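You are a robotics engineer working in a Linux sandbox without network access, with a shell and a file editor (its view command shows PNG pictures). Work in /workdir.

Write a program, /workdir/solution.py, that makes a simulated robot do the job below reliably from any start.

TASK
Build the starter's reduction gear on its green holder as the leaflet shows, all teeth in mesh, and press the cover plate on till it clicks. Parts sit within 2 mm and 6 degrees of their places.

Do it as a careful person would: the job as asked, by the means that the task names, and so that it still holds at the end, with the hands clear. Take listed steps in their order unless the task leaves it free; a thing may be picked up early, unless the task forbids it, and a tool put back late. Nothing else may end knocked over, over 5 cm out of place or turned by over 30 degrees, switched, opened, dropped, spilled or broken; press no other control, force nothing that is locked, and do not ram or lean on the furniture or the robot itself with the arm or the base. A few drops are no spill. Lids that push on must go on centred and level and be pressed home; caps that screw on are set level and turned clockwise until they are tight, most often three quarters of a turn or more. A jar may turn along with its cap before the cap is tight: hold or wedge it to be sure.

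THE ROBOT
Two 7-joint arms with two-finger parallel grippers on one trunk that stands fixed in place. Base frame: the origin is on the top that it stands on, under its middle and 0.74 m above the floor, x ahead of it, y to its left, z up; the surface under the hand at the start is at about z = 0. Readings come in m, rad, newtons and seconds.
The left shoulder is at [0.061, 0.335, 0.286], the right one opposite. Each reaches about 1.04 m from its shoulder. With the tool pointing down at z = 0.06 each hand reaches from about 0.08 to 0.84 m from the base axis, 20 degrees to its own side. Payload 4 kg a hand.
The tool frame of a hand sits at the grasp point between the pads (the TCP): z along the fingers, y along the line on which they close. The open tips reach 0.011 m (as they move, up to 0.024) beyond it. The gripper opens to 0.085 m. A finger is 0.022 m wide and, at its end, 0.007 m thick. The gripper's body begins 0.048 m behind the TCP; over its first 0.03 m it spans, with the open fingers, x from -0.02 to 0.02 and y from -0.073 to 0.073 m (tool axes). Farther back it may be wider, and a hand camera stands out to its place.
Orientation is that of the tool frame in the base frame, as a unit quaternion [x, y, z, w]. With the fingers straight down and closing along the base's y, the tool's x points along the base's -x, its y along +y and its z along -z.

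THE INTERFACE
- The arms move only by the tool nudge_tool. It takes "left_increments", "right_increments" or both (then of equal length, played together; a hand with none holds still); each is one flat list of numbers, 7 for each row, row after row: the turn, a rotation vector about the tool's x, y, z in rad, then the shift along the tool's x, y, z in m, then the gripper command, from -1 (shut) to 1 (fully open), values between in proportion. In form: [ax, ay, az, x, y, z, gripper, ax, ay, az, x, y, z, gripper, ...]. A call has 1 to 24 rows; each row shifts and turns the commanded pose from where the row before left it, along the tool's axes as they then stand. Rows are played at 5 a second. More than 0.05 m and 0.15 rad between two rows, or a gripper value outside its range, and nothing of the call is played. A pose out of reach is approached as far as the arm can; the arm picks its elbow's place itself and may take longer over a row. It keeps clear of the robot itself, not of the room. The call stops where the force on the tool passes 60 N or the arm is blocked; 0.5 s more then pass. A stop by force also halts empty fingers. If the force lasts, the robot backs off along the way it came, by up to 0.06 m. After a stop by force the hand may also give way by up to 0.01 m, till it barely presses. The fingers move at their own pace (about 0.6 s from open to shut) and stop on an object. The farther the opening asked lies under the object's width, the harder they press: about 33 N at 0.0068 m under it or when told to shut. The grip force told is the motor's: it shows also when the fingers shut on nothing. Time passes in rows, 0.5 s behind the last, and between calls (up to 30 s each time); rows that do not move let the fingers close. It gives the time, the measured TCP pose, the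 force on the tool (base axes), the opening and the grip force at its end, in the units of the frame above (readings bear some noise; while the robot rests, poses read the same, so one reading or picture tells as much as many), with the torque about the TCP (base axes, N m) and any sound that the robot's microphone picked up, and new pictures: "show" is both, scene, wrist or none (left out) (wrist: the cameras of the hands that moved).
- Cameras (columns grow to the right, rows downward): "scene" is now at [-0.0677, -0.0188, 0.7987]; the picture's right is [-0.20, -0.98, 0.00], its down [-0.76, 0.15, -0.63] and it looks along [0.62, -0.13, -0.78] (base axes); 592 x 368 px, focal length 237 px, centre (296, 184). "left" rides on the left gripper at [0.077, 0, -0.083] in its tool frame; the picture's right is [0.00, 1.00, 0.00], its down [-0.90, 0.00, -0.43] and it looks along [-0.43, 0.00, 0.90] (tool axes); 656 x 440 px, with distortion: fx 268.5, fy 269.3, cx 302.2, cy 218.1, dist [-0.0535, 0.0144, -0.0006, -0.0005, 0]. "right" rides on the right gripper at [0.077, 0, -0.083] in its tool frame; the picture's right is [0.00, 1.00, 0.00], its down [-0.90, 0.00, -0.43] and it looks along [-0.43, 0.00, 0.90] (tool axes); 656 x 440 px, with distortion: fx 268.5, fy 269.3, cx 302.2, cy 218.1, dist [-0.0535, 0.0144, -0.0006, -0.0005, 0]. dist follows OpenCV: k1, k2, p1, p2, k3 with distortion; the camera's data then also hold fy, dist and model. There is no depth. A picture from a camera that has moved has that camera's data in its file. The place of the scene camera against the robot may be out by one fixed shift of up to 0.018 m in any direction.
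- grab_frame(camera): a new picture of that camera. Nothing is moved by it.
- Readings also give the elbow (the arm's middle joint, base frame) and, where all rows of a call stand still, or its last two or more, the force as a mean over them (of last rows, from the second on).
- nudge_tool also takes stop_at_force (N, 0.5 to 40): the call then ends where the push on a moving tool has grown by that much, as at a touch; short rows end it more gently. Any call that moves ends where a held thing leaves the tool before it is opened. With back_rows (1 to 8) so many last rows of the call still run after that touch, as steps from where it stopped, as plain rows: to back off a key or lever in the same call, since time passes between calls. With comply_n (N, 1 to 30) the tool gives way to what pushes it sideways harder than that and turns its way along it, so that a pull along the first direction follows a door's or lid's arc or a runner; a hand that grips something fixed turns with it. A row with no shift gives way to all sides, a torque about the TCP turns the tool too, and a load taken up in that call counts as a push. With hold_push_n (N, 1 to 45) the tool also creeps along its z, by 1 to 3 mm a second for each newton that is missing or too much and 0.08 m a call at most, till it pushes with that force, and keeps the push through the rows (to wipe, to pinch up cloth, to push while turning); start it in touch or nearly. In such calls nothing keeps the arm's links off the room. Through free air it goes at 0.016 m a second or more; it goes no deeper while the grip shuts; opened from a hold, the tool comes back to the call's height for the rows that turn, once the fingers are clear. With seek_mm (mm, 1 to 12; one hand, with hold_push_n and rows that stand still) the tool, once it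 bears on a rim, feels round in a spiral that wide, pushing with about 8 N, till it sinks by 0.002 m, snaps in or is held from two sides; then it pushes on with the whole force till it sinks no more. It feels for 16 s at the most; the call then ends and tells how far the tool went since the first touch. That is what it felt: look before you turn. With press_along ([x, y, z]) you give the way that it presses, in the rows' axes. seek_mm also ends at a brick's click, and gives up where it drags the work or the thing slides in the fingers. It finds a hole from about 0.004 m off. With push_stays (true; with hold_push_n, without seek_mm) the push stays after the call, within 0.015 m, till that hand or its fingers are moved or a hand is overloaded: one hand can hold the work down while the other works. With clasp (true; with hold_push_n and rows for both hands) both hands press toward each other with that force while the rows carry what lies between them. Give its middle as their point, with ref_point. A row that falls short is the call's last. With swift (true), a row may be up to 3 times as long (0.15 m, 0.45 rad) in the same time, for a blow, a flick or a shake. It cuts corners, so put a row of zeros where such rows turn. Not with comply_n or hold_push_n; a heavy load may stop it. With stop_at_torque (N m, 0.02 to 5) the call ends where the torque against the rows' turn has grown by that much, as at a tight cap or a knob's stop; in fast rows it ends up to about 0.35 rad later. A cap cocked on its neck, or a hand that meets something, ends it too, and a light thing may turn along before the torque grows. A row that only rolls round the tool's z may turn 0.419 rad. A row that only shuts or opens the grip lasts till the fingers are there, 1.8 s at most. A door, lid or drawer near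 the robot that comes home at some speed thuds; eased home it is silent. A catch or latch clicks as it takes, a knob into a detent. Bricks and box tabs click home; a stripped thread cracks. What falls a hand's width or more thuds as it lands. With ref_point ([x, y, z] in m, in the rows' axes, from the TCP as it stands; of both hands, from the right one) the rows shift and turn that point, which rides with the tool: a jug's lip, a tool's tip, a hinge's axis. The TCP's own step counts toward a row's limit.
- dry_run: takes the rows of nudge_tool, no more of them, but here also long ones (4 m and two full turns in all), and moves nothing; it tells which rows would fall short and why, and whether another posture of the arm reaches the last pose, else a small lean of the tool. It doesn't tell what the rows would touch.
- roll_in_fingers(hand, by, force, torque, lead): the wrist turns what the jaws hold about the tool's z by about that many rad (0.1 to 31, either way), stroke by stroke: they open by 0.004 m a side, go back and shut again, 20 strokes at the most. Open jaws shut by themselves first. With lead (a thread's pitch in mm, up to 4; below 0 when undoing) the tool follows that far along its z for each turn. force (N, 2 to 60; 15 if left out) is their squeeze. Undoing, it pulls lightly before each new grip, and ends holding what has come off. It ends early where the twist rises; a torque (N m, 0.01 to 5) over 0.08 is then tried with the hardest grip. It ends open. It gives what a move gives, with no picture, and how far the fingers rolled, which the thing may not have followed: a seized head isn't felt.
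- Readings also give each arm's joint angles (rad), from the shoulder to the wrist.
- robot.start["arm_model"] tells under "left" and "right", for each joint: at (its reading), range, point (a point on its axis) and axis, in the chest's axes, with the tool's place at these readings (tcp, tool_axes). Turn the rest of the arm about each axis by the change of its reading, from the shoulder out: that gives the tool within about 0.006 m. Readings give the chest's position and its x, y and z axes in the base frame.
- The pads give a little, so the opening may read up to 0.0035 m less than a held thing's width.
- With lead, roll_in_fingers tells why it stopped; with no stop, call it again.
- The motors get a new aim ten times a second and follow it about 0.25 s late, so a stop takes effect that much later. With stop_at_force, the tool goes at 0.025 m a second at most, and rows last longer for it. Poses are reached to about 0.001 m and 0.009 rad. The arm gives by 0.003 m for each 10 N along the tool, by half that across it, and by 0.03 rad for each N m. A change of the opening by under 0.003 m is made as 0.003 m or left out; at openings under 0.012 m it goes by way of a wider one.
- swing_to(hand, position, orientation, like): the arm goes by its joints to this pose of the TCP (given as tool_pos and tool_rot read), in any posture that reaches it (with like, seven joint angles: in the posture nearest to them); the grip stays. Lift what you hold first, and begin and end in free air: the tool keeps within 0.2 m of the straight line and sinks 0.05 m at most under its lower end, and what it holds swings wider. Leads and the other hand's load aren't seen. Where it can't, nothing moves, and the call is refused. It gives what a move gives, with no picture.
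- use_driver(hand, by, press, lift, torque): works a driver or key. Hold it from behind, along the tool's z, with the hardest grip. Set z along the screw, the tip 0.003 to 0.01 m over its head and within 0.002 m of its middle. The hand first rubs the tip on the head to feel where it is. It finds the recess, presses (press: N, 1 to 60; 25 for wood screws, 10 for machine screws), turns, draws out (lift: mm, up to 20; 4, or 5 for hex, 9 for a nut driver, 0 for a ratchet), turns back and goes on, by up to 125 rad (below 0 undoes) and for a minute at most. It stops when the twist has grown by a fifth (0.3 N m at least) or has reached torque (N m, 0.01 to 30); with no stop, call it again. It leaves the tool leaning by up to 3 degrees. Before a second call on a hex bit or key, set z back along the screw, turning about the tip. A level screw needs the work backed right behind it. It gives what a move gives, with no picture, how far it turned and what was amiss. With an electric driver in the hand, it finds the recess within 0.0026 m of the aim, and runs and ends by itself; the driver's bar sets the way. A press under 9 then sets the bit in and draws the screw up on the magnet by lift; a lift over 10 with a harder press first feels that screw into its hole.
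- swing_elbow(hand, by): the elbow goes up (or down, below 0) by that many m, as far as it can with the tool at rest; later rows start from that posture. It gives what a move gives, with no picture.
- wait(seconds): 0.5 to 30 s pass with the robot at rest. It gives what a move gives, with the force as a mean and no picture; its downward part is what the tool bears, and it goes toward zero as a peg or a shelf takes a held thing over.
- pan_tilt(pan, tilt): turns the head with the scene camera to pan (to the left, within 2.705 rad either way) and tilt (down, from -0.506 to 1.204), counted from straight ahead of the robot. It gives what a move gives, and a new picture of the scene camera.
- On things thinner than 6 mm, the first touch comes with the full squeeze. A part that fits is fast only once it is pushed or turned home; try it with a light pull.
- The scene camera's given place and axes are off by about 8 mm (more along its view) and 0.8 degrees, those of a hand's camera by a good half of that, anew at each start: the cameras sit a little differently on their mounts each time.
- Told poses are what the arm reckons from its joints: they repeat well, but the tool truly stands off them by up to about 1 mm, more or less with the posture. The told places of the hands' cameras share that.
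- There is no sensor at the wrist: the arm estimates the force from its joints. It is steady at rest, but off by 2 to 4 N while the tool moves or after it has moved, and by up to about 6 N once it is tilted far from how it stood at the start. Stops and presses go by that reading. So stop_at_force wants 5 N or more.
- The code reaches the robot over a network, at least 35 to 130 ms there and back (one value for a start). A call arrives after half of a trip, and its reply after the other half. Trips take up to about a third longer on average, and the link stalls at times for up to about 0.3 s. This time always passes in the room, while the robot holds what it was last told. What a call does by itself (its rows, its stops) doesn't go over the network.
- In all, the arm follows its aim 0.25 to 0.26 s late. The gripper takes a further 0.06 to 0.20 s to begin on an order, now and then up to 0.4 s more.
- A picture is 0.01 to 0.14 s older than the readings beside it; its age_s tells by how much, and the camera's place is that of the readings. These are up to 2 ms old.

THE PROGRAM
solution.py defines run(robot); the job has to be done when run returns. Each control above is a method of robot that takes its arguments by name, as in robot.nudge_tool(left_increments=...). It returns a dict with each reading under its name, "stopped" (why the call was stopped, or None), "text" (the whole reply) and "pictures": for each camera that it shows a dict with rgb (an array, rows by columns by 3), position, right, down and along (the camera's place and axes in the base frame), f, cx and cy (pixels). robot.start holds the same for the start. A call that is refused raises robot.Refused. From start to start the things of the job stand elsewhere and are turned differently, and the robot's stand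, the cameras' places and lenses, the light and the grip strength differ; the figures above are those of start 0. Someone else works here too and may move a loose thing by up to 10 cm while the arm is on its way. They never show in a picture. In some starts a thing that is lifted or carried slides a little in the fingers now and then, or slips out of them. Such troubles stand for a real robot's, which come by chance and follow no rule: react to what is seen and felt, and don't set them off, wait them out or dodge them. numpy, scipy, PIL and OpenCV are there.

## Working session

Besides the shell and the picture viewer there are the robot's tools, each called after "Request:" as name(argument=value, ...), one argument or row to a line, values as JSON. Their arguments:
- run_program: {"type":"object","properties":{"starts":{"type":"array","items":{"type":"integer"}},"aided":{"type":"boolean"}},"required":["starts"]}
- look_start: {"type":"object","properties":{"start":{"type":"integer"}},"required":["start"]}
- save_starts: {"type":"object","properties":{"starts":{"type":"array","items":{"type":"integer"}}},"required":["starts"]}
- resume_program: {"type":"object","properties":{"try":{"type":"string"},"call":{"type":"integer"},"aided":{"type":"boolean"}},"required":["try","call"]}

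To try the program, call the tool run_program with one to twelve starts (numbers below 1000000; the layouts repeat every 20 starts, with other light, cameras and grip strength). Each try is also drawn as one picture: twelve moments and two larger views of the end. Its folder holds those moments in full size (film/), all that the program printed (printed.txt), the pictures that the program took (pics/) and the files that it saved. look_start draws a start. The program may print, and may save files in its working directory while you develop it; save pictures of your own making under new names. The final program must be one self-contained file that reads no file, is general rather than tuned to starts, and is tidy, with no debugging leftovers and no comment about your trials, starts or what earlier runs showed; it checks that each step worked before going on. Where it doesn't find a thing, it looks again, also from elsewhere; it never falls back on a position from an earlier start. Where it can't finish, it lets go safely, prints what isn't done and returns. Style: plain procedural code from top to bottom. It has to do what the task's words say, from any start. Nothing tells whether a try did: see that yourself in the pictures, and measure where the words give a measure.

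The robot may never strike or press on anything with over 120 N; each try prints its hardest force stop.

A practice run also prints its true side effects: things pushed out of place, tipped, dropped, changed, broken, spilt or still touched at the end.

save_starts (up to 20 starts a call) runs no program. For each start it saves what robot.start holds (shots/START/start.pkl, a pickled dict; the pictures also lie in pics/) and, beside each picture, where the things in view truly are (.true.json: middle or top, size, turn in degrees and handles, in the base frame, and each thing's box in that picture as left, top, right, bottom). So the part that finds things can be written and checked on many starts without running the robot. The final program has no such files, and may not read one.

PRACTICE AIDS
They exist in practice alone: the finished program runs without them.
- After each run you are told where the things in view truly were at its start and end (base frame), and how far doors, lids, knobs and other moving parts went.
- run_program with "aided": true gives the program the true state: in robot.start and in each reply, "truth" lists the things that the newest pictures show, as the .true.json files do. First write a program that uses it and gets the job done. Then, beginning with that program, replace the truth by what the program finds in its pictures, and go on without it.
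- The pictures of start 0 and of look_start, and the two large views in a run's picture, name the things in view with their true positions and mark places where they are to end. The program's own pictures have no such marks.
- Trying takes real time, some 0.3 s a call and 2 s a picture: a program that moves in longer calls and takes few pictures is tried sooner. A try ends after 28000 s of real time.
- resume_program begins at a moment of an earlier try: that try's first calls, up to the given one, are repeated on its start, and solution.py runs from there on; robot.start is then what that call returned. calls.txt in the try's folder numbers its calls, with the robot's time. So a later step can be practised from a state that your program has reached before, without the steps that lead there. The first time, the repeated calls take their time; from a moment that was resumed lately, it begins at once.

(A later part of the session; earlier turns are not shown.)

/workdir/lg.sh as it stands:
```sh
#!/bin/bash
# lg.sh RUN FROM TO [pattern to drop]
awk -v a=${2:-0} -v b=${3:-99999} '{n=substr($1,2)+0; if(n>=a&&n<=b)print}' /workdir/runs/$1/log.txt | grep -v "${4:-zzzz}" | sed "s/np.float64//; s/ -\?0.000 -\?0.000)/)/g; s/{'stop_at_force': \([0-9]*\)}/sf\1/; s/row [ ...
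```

```bash
cd /workdir; for s in 18 2; do echo == $s; W=170 ./lg.sh 029_start$s 0 999 'DRY\|move grasp\|choose' | awk '/BUILT carrier/{n++} n>=1' | head -42; done
```

```text
== 18
[80] BUILT carrier True real 359
[85] revisit damper (215.0 150.4 -0.7 | 1.862) -> (damper, (214.5 150.8 -0.7 | 1.854), (0.83))
[89] refine 1 (0.5 0.5 0.1 | -0.013) 0.88
[89] refine 2 (0.1 0.2 -0.6 | -0.017) 0.78
[93] grasp None w 8.4 (8.7 0.0 -33.4 | -1.571 0.000 0.300)
[97] move put_down r (136.3 81.8 39.5 | -1.573 0.304 0.002) e (0.5 0.1 -0.2 | -0.002 0.004 0.002) F [-0.7, -0.1, 0.6] w 8.4 sf9  
[98] move put_down r (136.0 82.4 35.0 | -1.573 0.304 0.002) e (0.2 0.7 2.3 | -0.002 0.004 0.002) F [-0.4, -0.7, 5.9] w 7.9 sf6  
[100] PUT DOWN
[103] revisit damper (135.8 83.3 -0.8 | 3.142) -> (damper, (135.7 83.6 -0.7 | 3.149), (0.9))
[107] refine 1 (-0.0 0.6 0.1 | 0.001) 0.72
[107] refine 2 (0.0 0.1 -0.4 | -0.003) 0.78
[111] grasp None w 8.4 (0.0 -0.0 -33.8 | -1.571 0.000 -0.001)
[116] move insert r (263.8 102.5 116.2 | -2.358 -0.004 -0.006) e (-0.2 0.3 -0.5 | -0.000 -0.003 -0.006) F [-1.3, 0.7, -0.6] w 8.4 sf6  
[116] insert True (-0.2 0.3 5.1 | -0.000 -0.003 -0.006)
[120] move press_home r (264.3 101.8 127.1 | -2.360 -0.001 0.002) e (0.4 -0.4 -0.4 | -0.002 -0.001 0.002) F [-1.3, -0.9, 0.4] w 0.0 sf8  
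[121] move press_home r (264.3 102.4 115.7 | -2.360 -0.001 0.002) e (0.4 0.2 4.2 | -0.002 -0.001 0.002) F [-0.6, -2.3, 2.0] w 0.0 sf7  TOUCH
[123] press True
[125] gear [-0.03 -0.22  0.    0.01] pin 0.327 damper mark 2.33 seen 1.00 absent damper 0.33
[125] BUILT damper True real 480
[128] revisit damper (248.2 207.7 -0.7 | 1.696) -> (damper, (247.8 208.0 -0.7 | 1.703), (0.85))
[132] refine 1 (0.6 0.2 0.1 | -0.032) 0.91
[132] refine 2 (0.1 0.1 -0.5 | -0.023) 0.85
[136] grasp None w 8.4 (-0.7 0.0 -32.7 | -1.571)
[141] move insert r (284.0 31.6 122.3 | -3.386 -0.004 -0.003) e (0.2 0.5 5.6 | 0.003 -0.004 -0.003) F [0.5, 0.1, 0.6] w 8.4 sf6  TOUCH
[142] move insert r (284.7 30.9 116.9 | -3.394 0.002 0.004) e (0.9 -0.2 0.2 | -0.005 0.003 0.004) F [1.2, -0.1, 0.8] w 8.4 sf6  
[142] insert True (0.9 -0.2 7.0 | -0.005 0.003 0.004)
[146] move press_home r (284.2 30.3 127.6 | -3.394 0.002 0.004) e (-0.2 -0.6 0.1 | -0.003 0.002 0.004) F [0.1, -0.4, 1.7] w 0.0 sf8  
[147] move press_home r (284.5 31.0 115.7 | -3.394 0.002 0.004) e (0.1 0.1 4.2 | -0.003 0.002 0.004) F [0.5, 0.7, 1.5] w 0.0 sf7  TOUCH
[149] press True
[151] gear [-0.18 -0.21  0.    0.01] pin 0.403 damper mark 1.16 seen 1.00 absent damper 0.26
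[151] BUILT damper True real 530
[157] revisit damper (122.3 -180.4 -0.8 | 0.239) -> (damper, (120.4 -181.9 -0.7 | 0.243), (0.85))
[161] refine 1 (0.1 0.1 0.1 | 0.000) 0.89
[161] refine 2 (0.1 0.0 0.2 | 0.000) 0.87
[165] grasp None w 8.4 (0.3 0.0 -33.5 | -1.571 0.000 0.002)
[167] move go l (215.7 -66.0 143.7 | 1.825 -0.000 0.003) e (-120.4 -150.1 0.2 | -0.023 -0.003 0.003) F [0.3, 0.2, 0.2] w 0.0 {}  the held thing left the tool; the command
[174] ABOUT (215.7 -66.0 143.7 | 1.825 -0.000 0.003) damper(531,450)0.62 damper(146,-158)0.69
[177] revisit damper (146.1 -157.5 -0.7 | 2.824) -> (damper, (144.2 -161.3 -0.8 | 2.825), (0.64))
[181] refine 1 (1.1 1.5 0.0 | 0.003) 0.77
[181] refine 2 (0.4 -0.1 0.2 | 0.011) 0.5
[185] grasp None w 8.4 (0.4 -0.0 -32.4 | 1.571 0.000 0.001)
[190] move insert l (336.0 84.3 116.1 | 1.845 0.001 0.002) e (-0.2 0.4 -0.6 | -0.003 0.002 0.002) F [0.1, 0.1, -0.7] w 7.9 sf6  
== 2
[106] BUILT carrier True real 530
[108] revisit damper (275.6 102.9 -1.4 | 2.146) -> (damper, (275.3 102.9 -1.4 | 2.155), (0.87))
[110] revisit damper (275.3 102.9 -1.4 | 2.155) -> (damper, (275.2 102.9 -1.4 | 2.141), (0.87))
[112] revisit damper (275.2 102.9 -1.4 | 2.141) -> (damper, (275.2 102.9 -1.4 | 2.147), (0.87))
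[114] revisit damper (275.2 102.9 -1.4 | 2.147) -> (damper, (275.2 102.9 -1.4 | 2.139), (0.86))
[117] revisit damper (178.4 -89.4 -0.6 | 2.945) -> (damper, (177.8 -88.7 -1.4 | 2.960), (0.8))
[121] refine 1 (-0.2 0.4 0.1 | 0.001) 0.89
[121] refine 2 (-0.2 0.1 -0.1 | 0.003) 0.81
[125] grasp None w 8.4 (0.3 0.0 -32.6 | -1.571 0.000 0.002)
[134] move insert r (263.2 10.4 115.8 | -1.579 0.001 -0.001) e (-0.7 -0.2 -0.3 | -0.001 -0.000 -0.001) F [-1.2, 1.0, 0.9] w 8.4 sf6  
[134] insert True (-0.7 -0.2 6.6 | -0.001 -0.000 -0.001)
[138] move press_home r (263.3 10.5 126.4 | -1.574 -0.003 0.000) e (-0.6 0.2 -0.4 | 0.005 -0.003 0.000) F [-0.2, 1.0, 1.2] w 0.0 sf8  
[139] move press_home r (263.7 10.1 115.2 | -1.574 -0.003 0.000) e (-0.2 -0.2 4.4 | 0.005 -0.003 0.000) F [-0.8, -0.8, 2.8] w 0.0 sf7  TOUCH
[141] press True
[143] gear [-0.21  0.08  0.   -0.  ] pin -0.024 damper mark 2.81 seen 1.00 absent damper 0.36
[143] BUILT damper True real 595
[145] revisit damper (275.2 102.9 -1.4 | 2.139) -> (damper, (274.8 103.2 -1.4 | 2.141), (0.81))
[147] revisit damper (274.8 103.2 -1.4 | 2.141) -> (damper, (274.8 103.2 -1.4 | 2.135), (0.83))
[149] revisit damper (274.8 103.2 -1.4 | 2.135) -> (damper, (274.7 103.2 -1.4 | 2.136), (0.84))
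[151] revisit damper (274.7 103.2 -1.4 | 2.136) -> (damper, (275.0 103.2 -1.4 | 2.149), (0.83))
[159] revisit damper (51.6 -116.5 -1.4 | 1.040) -> (damper, (44.6 -120.4 -0.7 | 0.809), (0.91))
[163] refine 1 (0.0 -0.8 0.1 | -0.012) 0.94
[163] refine 2 (-0.2 -0.4 -0.4 | -0.016) 0.81
[167] grasp None w 8.4 (0.4 0.0 -32.9 | -1.571)
[172] move insert l (328.9 -27.5 116.5 | 3.670 -0.002 -0.001) e (0.2 -0.2 -0.3 | 0.005 -0.002 -0.001) F [0.8, 0.6, -1.3] w 8.4 sf6  
[172] insert True (0.2 -0.2 6.3 | 0.005 -0.002 -0.001)
[176] move press_home l (328.6 -27.0 127.4 | 3.666 0.002 -0.001) e (0.3 0.5 -0.2 | 0.001 0.002 -0.001) F [1.6, -0.1, -0.8] w 0.0 sf8  
[177] move press_home l (328.8 -27.6 115.9 | 3.666 0.004 0.001) e (0.5 -0.1 4.3 | 0.001 0.004 0.001) F [1.1, -0.7, -0.5] w 0.0 sf7  TOUCH
[179] press True
[181] gear [-0.07 -0.1   0.   -0.  ] pin -0.032 damper mark 2.05 seen 1.00 absent damper 0.33
[181] BUILT damper True real 679
[183] revisit damper (275.0 103.2 -1.4 | 2.149) -> (damper, (275.2 102.5 -0.6 | 2.146), (0.75))
[185] revisit damper (275.2 102.5 -0.6 | 2.146) -> (damper, (275.4 102.3 -0.6 | 2.155), (0.81))
[187] revisit damper (275.4 102.3 -0.6 | 2.155) -> (damper, (275.4 102.4 -0.6 | 2.159), (0.83))
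[189] revisit damper (275.4 102.4 -0.6 | 2.159) -> (damper, (275.4 102.4 -0.6 | 2.135), (0.87))
[191] revisit damper (275.4 102.4 -0.6 | 2.135) -> (damper, (275.4 102.4 -0.6 | 2.134), (0.88))
[193] revisit damper (275.4 102.4 -0.6 | 2.134) -> (damper, (275.4 102.4 -0.6 | 2.137), (0.88))
[195] revisit damper (275.4 102.4 -0.6 | 2.137) -> (damper, (275.4 102.4 -0.6 | 2.138), (0.88))
[197] revisit damper (275.4 102.4 -0.6 | 2.138) -> (damper, (275.4 102.5 -0.7 | 2.152), (0.77))
[199] revisit damper (275.4 102.5 -0.7 | 2.152) -> (damper, (275.4 102.5 -0.6 | 2.155), (0.77))
[201] revisit damper (275.4 102.5 -0.6 | 2.155) -> (damper, (275.3 102.2 -0.6 | 2.138), (0.82))
[203] revisit damper (275.3 102.2 -0.6 | 2.138) -> (damper, (275.2 102.3 -0.6 | 2.139), (0.82))
```

```bash
cd /workdir && W=170 ./lg.sh 029_start18 186 999 'DRY\|move grasp\|choose\|refine' | head -24; echo == 8;  W=170 ./lg.sh 029_start8 0 999 'DRY\|move grasp\|refine' | awk '/BUILT damper/{n++} n>=3' | head -36; echo == 6; W=200 ./lg.sh 029_start6 0 999 'move grasp\|refine' | awk '/BUILT damper/{n++} n>=3' | head -14
```

```text
[190] move insert l (336.0 84.3 116.1 | 1.845 0.001 0.002) e (-0.2 0.4 -0.6 | -0.003 0.002 0.002) F [0.1, 0.1, -0.7] w 7.9 sf6  
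[190] insert True (-0.2 0.4 6.4 | -0.003 0.002 0.002)
[194] move press_home l (336.1 84.2 126.8 | 1.842 0.001 0.002) e (0.0 -0.1 -0.7 | -0.003 0.001 0.002) F [1.1, 0.3, 0.9] w 0.0 sf8  
[195] move press_home l (336.0 85.1 117.8 | 1.845 0.001 0.002) e (-0.1 0.8 6.3 | -0.001 0.001 0.002) F [-0.2, 0.9, 1.6] w 0.0 sf7  TOUCH
[196] bear_down press_home l (336.8 84.9 117.3 | 1.849 -0.001 -0.002) e (0.8 -0.2 -0.5 | 0.004 -0.002 -0.003) F [-1.2, 3.8, 14.5] w 0.0 {hold_push_n: 15}  
[198] move withdraw l (335.7 84.3 130.7 | 1.850 -0.003 -0.000) e (-1.1 -0.6 -6.6 | 0.001 -0.002 0.001) F [-0.4, 0.6, -0.3] w 0.0 {}  
[199] press False
[204] ABOUT (336.2 84.0 141.6 | 1.845 0.001 0.001) damper(531,450)0.62 damper(564,227)0.66
[206] revisit damper (564.1 227.3 -0.8 | 0.797) -> None
[211] ABOUT (564.1 227.3 -0.8 | 0.797) damper(531,450)0.62 damper(486,58)0.67
[213] revisit damper (485.6 58.1 -0.7 | 1.006) -> None
[219] ABOUT (485.6 58.1 -0.7 | 1.006) damper(531,450)0.62 damper(626,262)0.65
[221] revisit damper (626.2 262.3 -0.8 | 2.604) -> None
[227] ABOUT (626.2 262.3 -0.8 | 2.604) damper(531,450)0.62 damper(602,393)0.54
[230] revisit damper (531.4 450.1 -0.8 | 1.018) -> None
[235] ABOUT (531.4 450.1 -0.8 | 1.018) damper(602,393)0.54 damper(538,455)0.74
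[238] revisit damper (538.2 454.7 -0.8 | 0.170) -> None
[244] ABOUT (538.2 454.7 -0.8 | 0.170) damper(602,393)0.54 damper(531,453)0.78
[247] revisit damper (531.5 452.5 -0.8 | 3.112) -> None
[253] ABOUT (531.5 452.5 -0.8 | 3.112) damper(602,393)0.54 damper(538,455)0.74
[256] revisit damper (538.1 455.2 -0.8 | 0.025) -> None
[262] ABOUT (538.1 455.2 -0.8 | 0.025) damper(602,393)0.54 damper(538,455)0.75
[265] revisit damper (538.0 454.7 -0.8 | 0.547) -> None
[271] ABOUT (538.0 454.7 -0.8 | 0.547) damper(602,393)0.54 damper(532,453)0.74
== 8
[198] BUILT damper True real 699
[203] choose ring (right, (180.2 317.3 24.7 | -3.763 -0.300 0.000), 1)
[206] revisit ring (180.8 316.9 -0.7 | 0.425) -> (ring, (180.8 316.7 -0.1 | 0.426), (0.93))
[211] choose ring (right, (183.0 315.1 25.0 | -0.622 0.600 0.000), 1)
[218] grasp None w 70.5 (12.1 -0.0 -22.3 | 1.125 -0.285 -0.532)
[223] move put_down r (117.5 147.7 30.6 | -1.049 0.599 -0.002) e (-0.4 0.3 0.1 | -0.002 0.002 -0.002) F [-1.8, -0.4, 1.5] w 70.5 sf9  
[224] move put_down r (117.4 148.1 24.8 | -1.045 0.600 0.001) e (-0.5 0.7 1.3 | 0.002 0.003 0.001) F [-1.8, -0.6, 3.9] w 70.5 sf6  
[226] PUT DOWN
[227] choose ring (right, (116.7 149.6 24.0 | -1.047), 0)
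[229] revisit ring (116.7 149.6 -0.8 | 0.000) -> (ring, (116.3 149.2 -0.0 | -0.001), (0.91))
[230] choose ring (right, (116.3 149.2 24.7 | -1.048), 0)
[237] grasp None w 70.5 (-0.3 0.0 -24.4 | 1.047 0.001 0.002)
[239] move go r (307.3 9.7 134.6 | -2.087 -0.000 -0.007) e (0.3 -0.2 -0.4 | 0.006 0.001 -0.007) F [-1.2, -0.6, -0.4] w 62.8 {}  the held thing left the tool; the commande
[243] move press_home r (306.9 10.1 122.5 | -2.085 0.002 0.001) e (-0.2 0.0 -0.2 | 0.001 0.002 0.001) F [-1.7, -0.7, 0.8] w 58.0 sf8  
[244] move press_home r (307.3 10.1 111.2 | -2.085 0.002 0.001) e (0.2 0.0 4.5 | 0.001 0.002 0.001) F [-2.2, -2.1, 1.2] w 58.0 sf7  TOUCH
[246] press True
[248] gear [0.12 0.26 0.   0.  ] pin -0.058 ring mark 0.38 seen 1.00 absent bush 0.60
[254] ABOUT (307.3 9.7 134.6 | -2.087 -0.000 -0.007) 
[299] STOCK {left: array([306.82,   9.9 ,  -1.18,   0.  ]), right: array([306.91,   9.94,  -0.77,   0.  ])} [418.91 279.8    0.     1.72] [484.41  10.28   0.     0.  ]
[299] bush(398,-102)0.93 bush(243,-95)0.91 bush(382,-239)0.94 planet(322,-100)0.98 planet(208,-211)0.99 planet(172,-163)0.98 sun(427,242)0.57 cover(133,-69)0.93
[345] STOCK {left: array([306.82,   9.9 ,  -1.18,   0.  ]), right: array([306.91,   9.94,  -0.77,   0.  ])} [418.91 279.8    0.     1.72] [484.41  10.28   0.     0.  ]
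[345] bush(399,-102)0.94 bush(242,-94)0.92 bush(382,-239)0.94 planet(322,-100)0.97 planet(208,-212)0.99 planet(172,-163)0.98 sun(427,241)0.57 cover(133,-69)0.93
[392] STOCK {left: array([306.82,   9.9 ,  -1.18,   0.  ]), right: array([306.91,   9.94,  -0.77,   0.  ])} [418.91 279.8    0.     1.72] [484.41  10.28   0.     0.  ]
[392] bush(242,-95)0.92 bush(398,-102)0.91 bush(382,-239)0.93 planet(322,-100)0.98 planet(208,-211)0.98 planet(172,-163)0.96 sun(427,241)0.57 cover(133,-69)0.92
[438] STOCK {left: array([306.82,   9.9 ,  -1.18,   0.  ]), right: array([306.91,   9.94,  -0.77,   0.  ])} [418.91 279.8    0.     1.72] [484.41  10.28   0.     0.  ]
[438] bush(399,-102)0.95 bush(242,-95)0.92 bush(382,-238)0.94 planet(322,-100)0.94 planet(208,-211)0.98 planet(172,-163)0.97 sun(427,241)0.57 cover(133,-69)0.93
[483] STOCK {left: array([306.82,   9.9 ,  -1.18,   0.  ]), right: array([306.91,   9.94,  -0.77,   0.  ])} [418.91 279.8    0.     1.72] [484.41  10.28   0.     0.  ]
[483] bush(399,-102)0.95 bush(243,-95)0.93 bush(382,-239)0.95 planet(322,-100)0.97 planet(172,-163)0.97 planet(208,-212)0.98 sun(426,241)0.58 cover(133,-69)0.92
[530] STOCK {left: array([306.82,   9.9 ,  -1.18,   0.  ]), right: array([306.91,   9.94,  -0.77,   0.  ])} [418.91 279.8    0.     1.72] [484.41  10.28   0.     0.  ]
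[530] bush(398,-102)0.94 bush(243,-95)0.93 bush(382,-238)0.95 planet(322,-100)0.97 planet(208,-211)0.99 planet(172,-163)0.96 sun(427,241)0.55 cover(133,-69)0.92
[576] STOCK {left: array([306.82,   9.9 ,  -1.18,   0.  ]), right: array([306.91,   9.94,  -0.77,   0.  ])} [418.91 279.8    0.     1.72] [484.41  10.28   0.     0.  ]
[576] bush(399,-102)0.94 bush(243,-95)0.92 bush(381,-239)0.95 planet(208,-211)0.99 planet(321,-100)0.93 planet(172,-163)0.96 sun(427,241)0.55 cover(133,-69)0.92
[622] STOCK {left: array([306.82,   9.9 ,  -1.18,   0.  ]), right: array([306.91,   9.94,  -0.77,   0.  ])} [418.91 279.8    0.     1.72] [484.41  10.28   0.     0.  ]
[622] bush(399,-102)0.92 bush(243,-95)0.90 bush(382,-238)0.96 planet(322,-99)0.96 planet(172,-163)0.99 planet(208,-211)0.98 sun(427,241)0.56 cover(133,-69)0.92
[622] BUILT ring False real 1728
== 6
[181] BUILT damper True real 699
[185] choose ring (right, (171.2 293.4 23.9 | -3.580), 0)
[189] revisit ring (171.2 293.4 -0.8 | 1.656) -> (ring, (169.8 294.0 -0.2 | 1.661), (0.95))
[190] choose ring (right, (169.8 294.0 24.6 | -3.575), 0)
[199] grasp None w 70.3 (-0.3 -0.0 -25.3 | -1.047)
[200] DRY right hand would fall short: row 1 (row 1: the arm would meet the other arm; short by 0.005 m and 0.0 rad; another posture of the arm reaches the last pose)
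[206] move put_down r (170.1 293.5 130.1 | -3.569 0.001 -0.004) e (0.0 0.0 -5.4 | 0.000) F [-0.9, -1.1, -1.5] w 70.3 {}  
[207] move put_down r (170.1 293.5 130.1 | -3.569 0.001 -0.004) e (0.0 0.0 -5.4 | 0.000) F [-0.8, -1.2, -1.4] w 70.3 {}  
[208] move put_down r (170.1 293.5 130.1 | -3.569 0.001 -0.004) e (0.0 0.0 -5.4 | 0.000) F [-0.7, -1.1, -1.5] w 70.3 {}  
[289] HEARD thud
[290] move withdraw r (170.2 293.5 130.1 | -3.577 0.001 -0.006) e (0.1 0.0 -20.0 | -0.008 -0.000 -0.002) F [-0.7, -1.2, -1.3] w 82.8 {}  
[291] move withdraw r (170.2 293.5 130.1 | -3.577 0.001 -0.006) e (0.1 0.0 -20.0 | -0.008 -0.000 -0.002) F [-0.8, -1.3, -1.4] w 82.8 {}  
[292] move withdraw r (170.2 293.5 130.1 | -3.577 0.001 -0.006) e (0.1 0.0 -20.0 | -0.008 -0.000 -0.002) F [-0.7, -1.3, -1.4] w 82.8 {}  
[292] PUT DOWN
```

```bash
cd /workdir && W=170 ./lg.sh 029_start1 0 999 'DRY\|move grasp\|choose\|refine' | awk '/BUILT planet/{n++} n>=3' | head -30; grep -c . runs/029_*/log.txt | tr '\n' ' '; grep -H "left the tool\|HEARD\|thud" runs/029_*/log.txt | sed 's/runs.029_//; s/.log.txt//' | cut -c1-130
```

```text
[380] BUILT planet True real 1202
[383] revisit sun (461.3 160.0 -0.6 | 0.000) -> (sun, (462.0 160.2 -0.4 | 0.000), (0.88))
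[391] grasp None w 3.9 (0.2 0.0 -109.7 | -2.094 -0.000 -0.001)
[398] ABOUT (461.7 159.9 161.1 | 2.094 -0.001 -0.002) 
[444] STOCK {left: array([356.94, -40.04,  -0.6 ,   0.  ]), right: array([357.35, -40.16,  -0.67,  -0.  ])} [463.35 199.99   0.     1.56] [524.85 -18.02   0.    -0.08]
[444] cover(409,-369)0.82
[491] STOCK {left: array([356.94, -40.04,  -0.6 ,   0.  ]), right: array([357.35, -40.16,  -0.67,  -0.  ])} [463.35 199.99   0.     1.56] [524.85 -18.02   0.    -0.08]
[491] cover(409,-369)0.83
[538] STOCK {left: array([356.94, -40.04,  -0.6 ,   0.  ]), right: array([357.35, -40.16,  -0.67,  -0.  ])} [463.35 199.99   0.     1.56] [524.85 -15.52   0.    -0.08]
[538] cover(409,-369)0.84
[587] STOCK {left: array([356.94, -40.04,  -0.6 ,   0.  ]), right: array([357.35, -40.16,  -0.67,  -0.  ])} [463.35 199.99   0.     1.56] [524.85 -18.02   0.    -0.08]
[587] sun-lying(352,415)0.57 cover(409,-369)0.86
[590] revisit sun-lying (352.4 415.3 -0.6 | 1.324) -> None
[596] ABOUT (352.4 415.3 -0.6 | 1.324) 
[644] STOCK {left: array([356.94, -40.04,  -0.6 ,   0.  ]), right: array([357.35, -40.16,  -0.67,  -0.  ])} [463.35 199.99   0.     1.56] [524.85 -18.02   0.    -0.08]
[644] sun-lying(353,415)0.58 cover(409,-370)0.83
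[651] revisit sun-lying (352.8 414.9 -0.6 | 1.272) -> None
[656] ABOUT (352.8 414.9 -0.6 | 1.272) 
[703] STOCK {left: array([356.94, -40.04,  -0.6 ,   0.  ]), right: array([357.35, -40.16,  -0.67,  -0.  ])} [463.35 199.99   0.     1.56] [524.85 -15.52   0.    -0.08]
[703] cover(409,-369)0.83
[750] STOCK {left: array([356.94, -40.04,  -0.6 ,   0.  ]), right: array([357.35, -40.16,  -0.67,  -0.  ])} [463.35 199.99   0.     1.56] [524.85 -18.02   0.    -0.08]
[750] sun-lying(352,415)0.58 cover(409,-370)0.86
[754] revisit sun-lying (351.9 415.0 -0.6 | 1.343) -> None
[760] ABOUT (351.9 415.0 -0.6 | 1.343) 
[807] STOCK {left: array([356.94, -40.04,  -0.6 ,   0.  ]), right: array([357.35, -40.16,  -0.67,  -0.  ])} [463.35 199.99   0.     1.56] [524.85 -18.02   0.    -0.08]
[807] sun-lying(353,415)0.57 cover(409,-370)0.82
[814] revisit sun-lying (352.6 415.0 -0.6 | 1.283) -> None
[819] ABOUT (352.6 415.0 -0.6 | 1.283) 
[867] STOCK {left: array([356.94, -40.04,  -0.6 ,   0.  ]), right: array([357.35, -40.16,  -0.67,  -0.  ])} [463.35 199.99   0.     1.56] [524.85 -15.52   0.    -0.06]
[867] sun-lying(353,415)0.63 cover(409,-369)0.84
runs/029_start1/log.txt:236 runs/029_start12/log.txt:325 runs/029_start14/log.txt:233 runs/029_start17/log.txt:222 runs/029_start18/log.txt:125 runs/029_start2/log.txt:129 runs/029_start3/log.txt:253 runs/029_start4/log.txt:247 runs/029_start5/log.txt:320 runs/029_start6/log.txt:117 runs/029_start7/log.txt:248 runs/029_start8/log.txt:138 start1:[391 628s]    move grasp l (461.7 159.9 161.1 | 2.094 -0.001 -0.002) e (-0.3 -0.3 0.3 | -0.000 -0.001 -0.002) F [0.0, 0.4, 
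start12:[342 586s]    move grasp l (174.7 -341.1 38.5 | 1.115 0.603 -0.004) e (0.3 -0.3 1.1 | 0.001 0.003 -0.004) F [-0.5, 1.5, 2.
start12:[503 764s]   HEARD thud
start12:[654 1011s]    move withdraw l (257.2 -40.7 137.1 | 1.049 -0.001 0.006) e (-1.4 0.2 -12.8 | 0.000 -0.005 0.009) F [0.1, -1
start18:[167 300s]    move go l (215.7 -66.0 143.7 | 1.825 -0.000 0.003) e (-120.4 -150.1 0.2 | -0.023 -0.003 0.003) F [0.3, 0.2, 
start3:[74 172s]    move withdraw r (357.5 10.0 126.6 | -2.318 0.003 -0.003) e (0.0 0.0 -8.4 | 0.000 0.000 0.000) F [-0.7, -1.9, 0
start5:[59 143s]    move grasp r (234.9 108.3 156.3 | -1.797 0.006 -0.001) e (0.2 -0.7 -11.7 | -0.004 0.006 -0.001) F [0.1, -1.6, 
start5:[155 284s]    move go r (418.9 18.0 143.4 | -0.909 -0.000 0.004) e (90.9 45.1 0.5 | 1.707 0.001 0.004) F [0.1, -0.9, 0.2] w
start5:[369 624s]    move go r (297.4 13.5 140.9 | -3.034 -0.002 0.008) e (4.1 -9.9 -0.4 | -0.009 0.002 0.008) F [-0.2, -1.2, -0.6
start6:[289 376s]   HEARD thud
start8:[239 393s]    move go r (307.3 9.7 134.6 | -2.087 -0.000 -0.007) e (0.3 -0.2 -0.4 | 0.006 0.001 -0.007) F [-1.2, -0.6, -0.4
```

```bash
cd /workdir && wc -l src/*.py && cat src/10_head.py src/15_shapes.py src/17_parts.py
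```

```text
   24 src/10_head.py
   89 src/15_shapes.py
  111 src/17_parts.py
  142 src/20_motion.py
  176 src/30_vision.py
   92 src/35_room.py
   50 src/40_holder.py
  156 src/45_search.py
  107 src/50_survey.py
  169 src/60_pick.py
  121 src/70_seat.py
   29 src/90_run.py
 1266 total
"""Builds the starter's reduction gear on its green holder and presses the cover plate on.

Lengths are in mm and angles in rad. A hand's pose is (x, y, z, yaw, pitch, roll); at zero
angles the fingers point down and close along y, and the camera rides on the -x side.
"""
import math

import cv2
import numpy as np
from scipy.optimize import least_squares
from scipy.spatial.transform import Rotation

TURN = 2 * math.pi
HANDS = ('left', 'right')
SIDE = {'left': 1, 'right': -1}
OTHER = {'left': 'right', 'right': 'left'}
SHOULDER = {'left': np.array([61.0, 335.0]), 'right': np.array([61.0, -335.0])}
FINGERS_DOWN = np.diag([-1.0, 1.0, -1.0])
OPEN = 85.0
SKY = 135.0  # everything on the table but the leaflet is lower than this

state = {}


# ---------------------------------------------------------------- shapes
# An outline is a list of points on visible edges, each with the edge's direction.

def polar(radius, angle):
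    return radius * np.array([math.cos(angle), math.sin(angle)])


def nearest(angle, to, period=TURN):
    return angle + period * round((to - angle) / period)


def arc(radius, z, count, centre=(0, 0), start=0.0, end=TURN):
    a = start + (np.arange(count) + 0.5) / count * (end - start)
    return np.c_[centre[0] + radius * np.cos(a), centre[1] + radius * np.sin(a), np.full(count, z),
                 -np.sin(a), np.cos(a), np.zeros(count)]


def spokes(radius, z, count):
    return arc(radius, z, count)[:, [0, 1, 2, 4, 3, 5]] * [1, 1, 1, 1, -1, 1]


def edge(a, b, count):
    a, b = np.array(a, float), np.array(b, float)
    share = (np.arange(count)[:, None] + 0.5) / count
    return np.c_[a + share * (b - a), np.tile((b - a) / np.linalg.norm(b - a), (count, 1))]


def oblong(x0, x1, half, z, count, corner):
    return np.vstack([edge((x, corner - half, z), (x, half - corner, z), count) for x in (x0, x1)]
                     + [edge((x0 + corner, y, z), (x1 - corner, y, z), count) for y in (-half, half)])


def frame(place):
    """The matrix of a shift by (x, y, z) and a turn by (yaw, pitch, roll); left out angles are zero."""
    matrix = np.eye(4)
    matrix[:3, :3] = Rotation.from_euler('ZYX', np.r_[place[3:], 0, 0, 0][:3]).as_matrix()
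    matrix[:3, 3] = place[:3]
    return matrix


def place_of(matrix):
    return np.r_[matrix[:3, 3], Rotation.from_matrix(matrix[:3, :3]).as_euler('ZYX')]


def moved(points, matrix):
    return points @ matrix[:3, :3].T + matrix[:3, 3]


def placed(outline, place):
    matrix = frame(place)
    return np.c_[moved(outline[:, :3], matrix), outline[:, 3:] @ matrix[:3, :3].T]


def turned(outline, yaw):
    return placed(outline, [0, 0, 0, yaw])


def walls(outline, bottom=0, step=6):
    """Points on the upright faces that go down from the outline."""
    return np.array([(x, y, z) for x, y, top in outline[:, :3]
                     for z in np.linspace(bottom, top, math.ceil((top - bottom) / step) + 1)])


def mirrored(*pieces):
    outline = np.vstack(pieces)
    return np.vstack([outline, outline * [1, -1, 1, 1, -1, 1]])


def threefold(*pieces):
    return np.vstack([turned(np.vstack(pieces), k * TURN / 3) for k in range(3)])


def gripper_boxes(width):
    """Boxes (low corner, high corner) round the fingers, their links, the camera and the wrist, in tool axes."""
    tip, half = tip_reach(width), width / 2
    return np.array([[[-11.5, half, tip - 38], [11.5, half + 8, tip]],
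                     [[-11.5, -half - 8, tip - 38], [11.5, -half, tip]],
                     [[-20, -half - 32, tip - 60], [20, half + 32, tip - 38]],
                     [[-20, -73, -100], [20, 73, tip - 60]],
                     [[-57, -45, -175], [100, 45, -82]],
                     [[-60, -60, -330], [60, 60, -175]]])


HOLDER = np.vstack([oblong(-50, 75, 60, 6, 16, 4), arc(30, 62, 48), arc(16.25, 60.3, 32)])
FINGERS = mirrored(edge((-11, 42.8, -21), (-11, 42.8, 7), 10), edge((-8, 42.8, 12.1), (8, 42.8, 12.1), 8),
                   edge((11, 44.25, -24), (11, 44.25, 8), 10), edge((11, 49.44, -24), (11, 49.44, 8), 10),
                   edge((11, 45.2, -25.5), (11, 48.4, -25.5), 5), edge((11, 45.2, 8.5), (11, 48.4, 8.5), 5))


# ---------------------------------------------------------------- the parts
# A tint is a range of (warmth, greenness, lightness), each counted from that of the table.

GREY = (-0.8, -0.1, -0.25), (-0.17, 0.08, 2.0)
DARK = (-0.8, -0.1, -3.0), (-0.08, 0.08, -0.2)
BROWN = (0.08, -0.02, -0.6), (0.9, 0.14, 1.0)
WOOD = (-0.14, -0.06, -1.2), (0.4, 0.09, 0.7)
GREEN = (-1.6, 0.15, -2.5), (-0.1, 1.2, 0.8)
YELLOW = (-0.35, 0.07, -0.2), (0.9, 0.35, 2.0)

POCKET = mirrored(edge((47.3, 0, 44), (47.3, 6.6, 44), 3), edge((51.05, 0, 44), (51.05, 9, 44), 4),
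                  edge((39.6, 8.3, 44), (46.3, 8.3, 44), 3), edge((42, 12.14, 44), (49, 12.14, 44), 4),
                  arc(42.05, 44, 12, start=0.33, end=TURN / 6), arc(35.4, 44, 12, start=0.16, end=TURN / 6))
CASE_RIM = turned(threefold(POCKET), TURN / 2)
EAR = np.vstack([arc(3.8, 22, 14, (56, 0)), arc(9, 22, 16, (56, 0), -1.3, 1.3),
                 mirrored(edge((49, 10.8, 22), (58, 8.8, 22), 6))])
RING = threefold(mirrored(arc(35, 14, 14, start=0.14, end=TURN / 6), edge((36, 3, 14), (45, 3, 14), 7),
                          edge((46, 0, 14), (46, 2, 14), 2)))
BUSH = np.vstack([arc(5.5, 11.5, 28), arc(3.2, 12, 16)])
BLOCK = np.vstack([oblong(-64.5, 64.5, 29.5, 63, 50, 3), arc(7, 63, 25, (40, 0)), arc(7, 63, 25, (-40, 0))])
PIN = arc(2.4, 80, 12, (18.75, 0))

# Points on each thing's surface, in the axes in which it stands at the start.
BODY = {'case': walls(np.vstack([CASE_RIM[::2], EAR[::3]])),
        'carrier': np.vstack([walls(arc(26, 66, 30), 60), walls(arc(6, 60, 6)), walls(threefold(PIN[::3]), 66)]),
        'damper': walls(oblong(-4, 4, 8, 14, 3, 0)),
        'ring': walls(RING[::2]),
        'bush': walls(arc(5.5, 12, 8)),
        'planet': walls(arc(12.5, 12, 16)),
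        'sun': np.vstack([walls(arc(6, 101, 8), 59), walls(arc(9, 76, 10), 63)]),
        'cover': walls(np.vstack([arc(42, 3, 48), arc(16, 13, 18)])),
        'block': walls(BLOCK[::2]),
        'holder': walls(np.vstack([oblong(-50, 75, 60, 8, 18, 0), arc(30, 62, 30), arc(6, 80, 6, (56, 0))])),
        'leaflet': np.array([(0.7 * z, y, z) for y in range(-220, 221, 11) for z in range(0, 271, 9)]),
        'robot': walls(np.vstack([arc(56, 30, 36, (-8, 0)), arc(40, 700, 20, (-20, 0)),
                                  *(arc(46, 330, 24, SHOULDER[hand]) for hand in HANDS)]), step=15),
        'wall': np.array([(400, y, z) for y in range(-900, 901, 36) for z in range(0, 750, 36)])}

# Edges that a picture of the gear shows only when the part is at home.
MARKS = {'case': CASE_RIM, 'carrier': arc(25.6, 66, 60), 'damper': mirrored(edge((-2.5, 3.6, 13), (2.5, 3.6, 13), 8)),
         'ring': spokes(30, 13.5, 100), 'bush': arc(5.5, 11.5, 28), 'planet': spokes(11, 11.5, 50),
         'sun': arc(5.5, 101, 36), 'cover': arc(16, 13, 40)}

# In the order of the leaflet. count: how many there are; seat: the height of the part's axes when it is home;
# entry: how far above that it first meets the others; drop: how far above it is let go, at the least;
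# lean: how far the hand may lean to put it in; top, tips, press: where, how far open and with which forces
# the fingers press it home.
PARTS = {kind: dict(zip(('count', 'seat', 'entry', 'drop', 'lean', 'top', 'tips', 'press'), row)) for kind, *row in (
    ('case', 1, 48, 18, 1.5, 0.05, 92, 70, (12, 25)),
    ('carrier', 1, 11, 60, 20, 0.95, 77, 0, (15,)),
    ('damper', 3, 78, 14, 4, 0.05, 92, 0, (15,)),
    ('ring', 1, 78, 14, 4, 0.05, 92, 58, (15,)),
    ('bush', 3, 77, 14, 4, 0.05, 91.5, 0, (15,)),
    ('planet', 3, 77, 15, 4, 0.05, 91.5, 0, (15,)),
    ('sun', 1, 14, 13, 5.5, 0.95, 115, 0, (15,)),
    ('cover', 1, 92, 24, 5, 0.05, 105, 18, (15, 25, 35, 45)))}
RIM = 92.0  # the height of the case's rim on the holder


def form(kind, outline, period, tint, level, face, around, grips=(), width=0.0, bite=0.0, origin=(0, 0, 0), tilt=0.0):
    """One way in which a thing rests, in axes that stand level on the table.

    period: the turn after which it looks the same; level, face, around: the height and the radii at which its tint
    is, and is not, to be seen; grips: (x, y, z, yaw) where the fingers take it, at this width and with their tips
    this far (bite) beyond; origin: the place of the axes in which it stands; tilt: how far it may lean.
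    """
    return {'kind': kind, 'outline': np.vstack(outline), 'period': period, 'tint': tint, 'level': level, 'face': face,
            'around': around, 'grips': grips, 'width': width, 'bite': bite, 'origin': origin, 'tilt': tilt}


def all_round(z, count=18, first=0.0):
    return [(0, 0, z, first + k * TURN / count) for k in range(count)]


def lengthwise(x, z):
    return [(x, 0, z, 0), (x, 0, z, TURN / 2)]


WALL_GRIPS = [(*polar(37.8, k * TURN / 3 + by), 44, k * TURN / 3 + by + side * TURN / 4)
              for k in range(3) for by in (-0.3, 0, 0.3) for side in (-1, 1)]
CARRIER_LIES = (-49, 0, 5.7, 0, 1.25)
FORMS = [
    form('case', [CASE_RIM, EAR, arc(14, 22, 30)], TURN, GREY, 44, (24, 38.5), 70, WALL_GRIPS, 8.0, 11),
    form('carrier', [arc(25.6, 66, 70), arc(3.3, 66, 12), threefold(PIN)], TURN / 3, GREY, 66, (10, 22), 36,
         all_round(63), 51.6, 4.5, tilt=0.1),
    form('carrier', [mirrored(edge((-47, 6, 6.3), (2, 6, 22.5), 14)), edge((-49.5, -4, 11), (-49.5, 4, 11), 6),
                     placed(np.vstack([arc(25.7, 60, 24, start=1.4, end=4.9), arc(25.7, 66, 44),
                                       mirrored(edge((0, 26, 60.5), (0, 26, 65.5), 9))]), CARRIER_LIES)],
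         TURN, GREY, 22, (1, 4), 62, lengthwise(10.8, 25.6), 51.6, 8, CARRIER_LIES),
    form('damper', [oblong(-4, 4, 8, 14, 8, 0.8)], TURN / 2, DARK, 12, (1, 3), 15, all_round(14, 2, TURN / 4), 8.2, 5.5),
    form('damper', [mirrored(edge((-7, 0, 8), (-7, 7, 8), 5), edge((-6, 8, 8), (6, 8, 8), 8), edge((-2, 3, 8), (5, 3, 8), 6),
                             edge((7, 4.5, 8), (7, 7.5, 8), 3), edge((-3, 0, 8), (-3, 2, 8), 2))],
         TURN, DARK, 7, (5.5,), 16, lengthwise(0, 8), 16.2, 1.5, (-7, 0, 4, 0, TURN / 4)),
    form('ring', [RING], TURN / 3, GREY, 14, (32,), 19, all_round(14, 6), 70.3, 5.5),
    form('bush', [arc(5.2, 11.5, 28), arc(2.7, 12, 16)], 0, BROWN, 11, (4.4,), 10, all_round(12), 11.0, 4.8),
    form('bush', [mirrored(edge((-5, 5.2, 5.5), (5, 5.2, 5.5), 10), edge((-6, 0, 10), (-6, 4, 10), 4),
                           edge((6, 0, 10), (6, 4, 10), 4))],
         TURN / 2, BROWN, 8, (2, 4), 13, lengthwise(1, 8), 11.0, 1.5, (-6, 0, 5.5, 0, TURN / 4)),
    form('planet', [arc(5.25, 12, 36)], 0, GREY, 12, (7.5, 9.5), 18, all_round(12), 24.3, 4.8),
    form('planet', [mirrored(edge((-4, 12.3, 12.3), (4, 12.3, 12.3), 6), edge((-6, 0, 22), (-6, 10, 19), 9),
                             edge((6, 0, 22), (6, 10, 19), 9))],
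         TURN / 2, GREY, 20, (2, 4.5), 19, lengthwise(3, 13), 24.3, 3, (-6, 0, 12.3, 0, TURN / 4)),
    form('sun', [arc(4.4, 101, 24), arc(6, 100, 36)], 0, GREY, 101, (2, 4), 15, all_round(101), 11.7, 16),
    form('sun', [mirrored(edge((-2, 5.4, 8.2), (19, 5.4, 6), 14), edge((-16, 8.3, 9.7), (-5, 8.3, 8.5), 8),
                          edge((-3.2, 0, 16), (-3.2, 6, 14), 4),
                          edge((-16.5, 3.5, 15), (-16.5, 8, 13), 4), edge((21.4, 0, 11), (21.4, 3.5, 10), 4))],
         TURN, GREY, 12, (2, 4), 28, lengthwise(9, 8.5), 11.7, 1.5, (-79.6, 0, 16.3, 0, 1.675)),
    form('cover', [arc(42, 3, 80), arc(8, 13, 24)], 0, YELLOW, 4, (22, 36), 50, all_round(13), 32.0, 7.5)]
STANDING = {shape['kind']: shape for shape in reversed(FORMS)}
```

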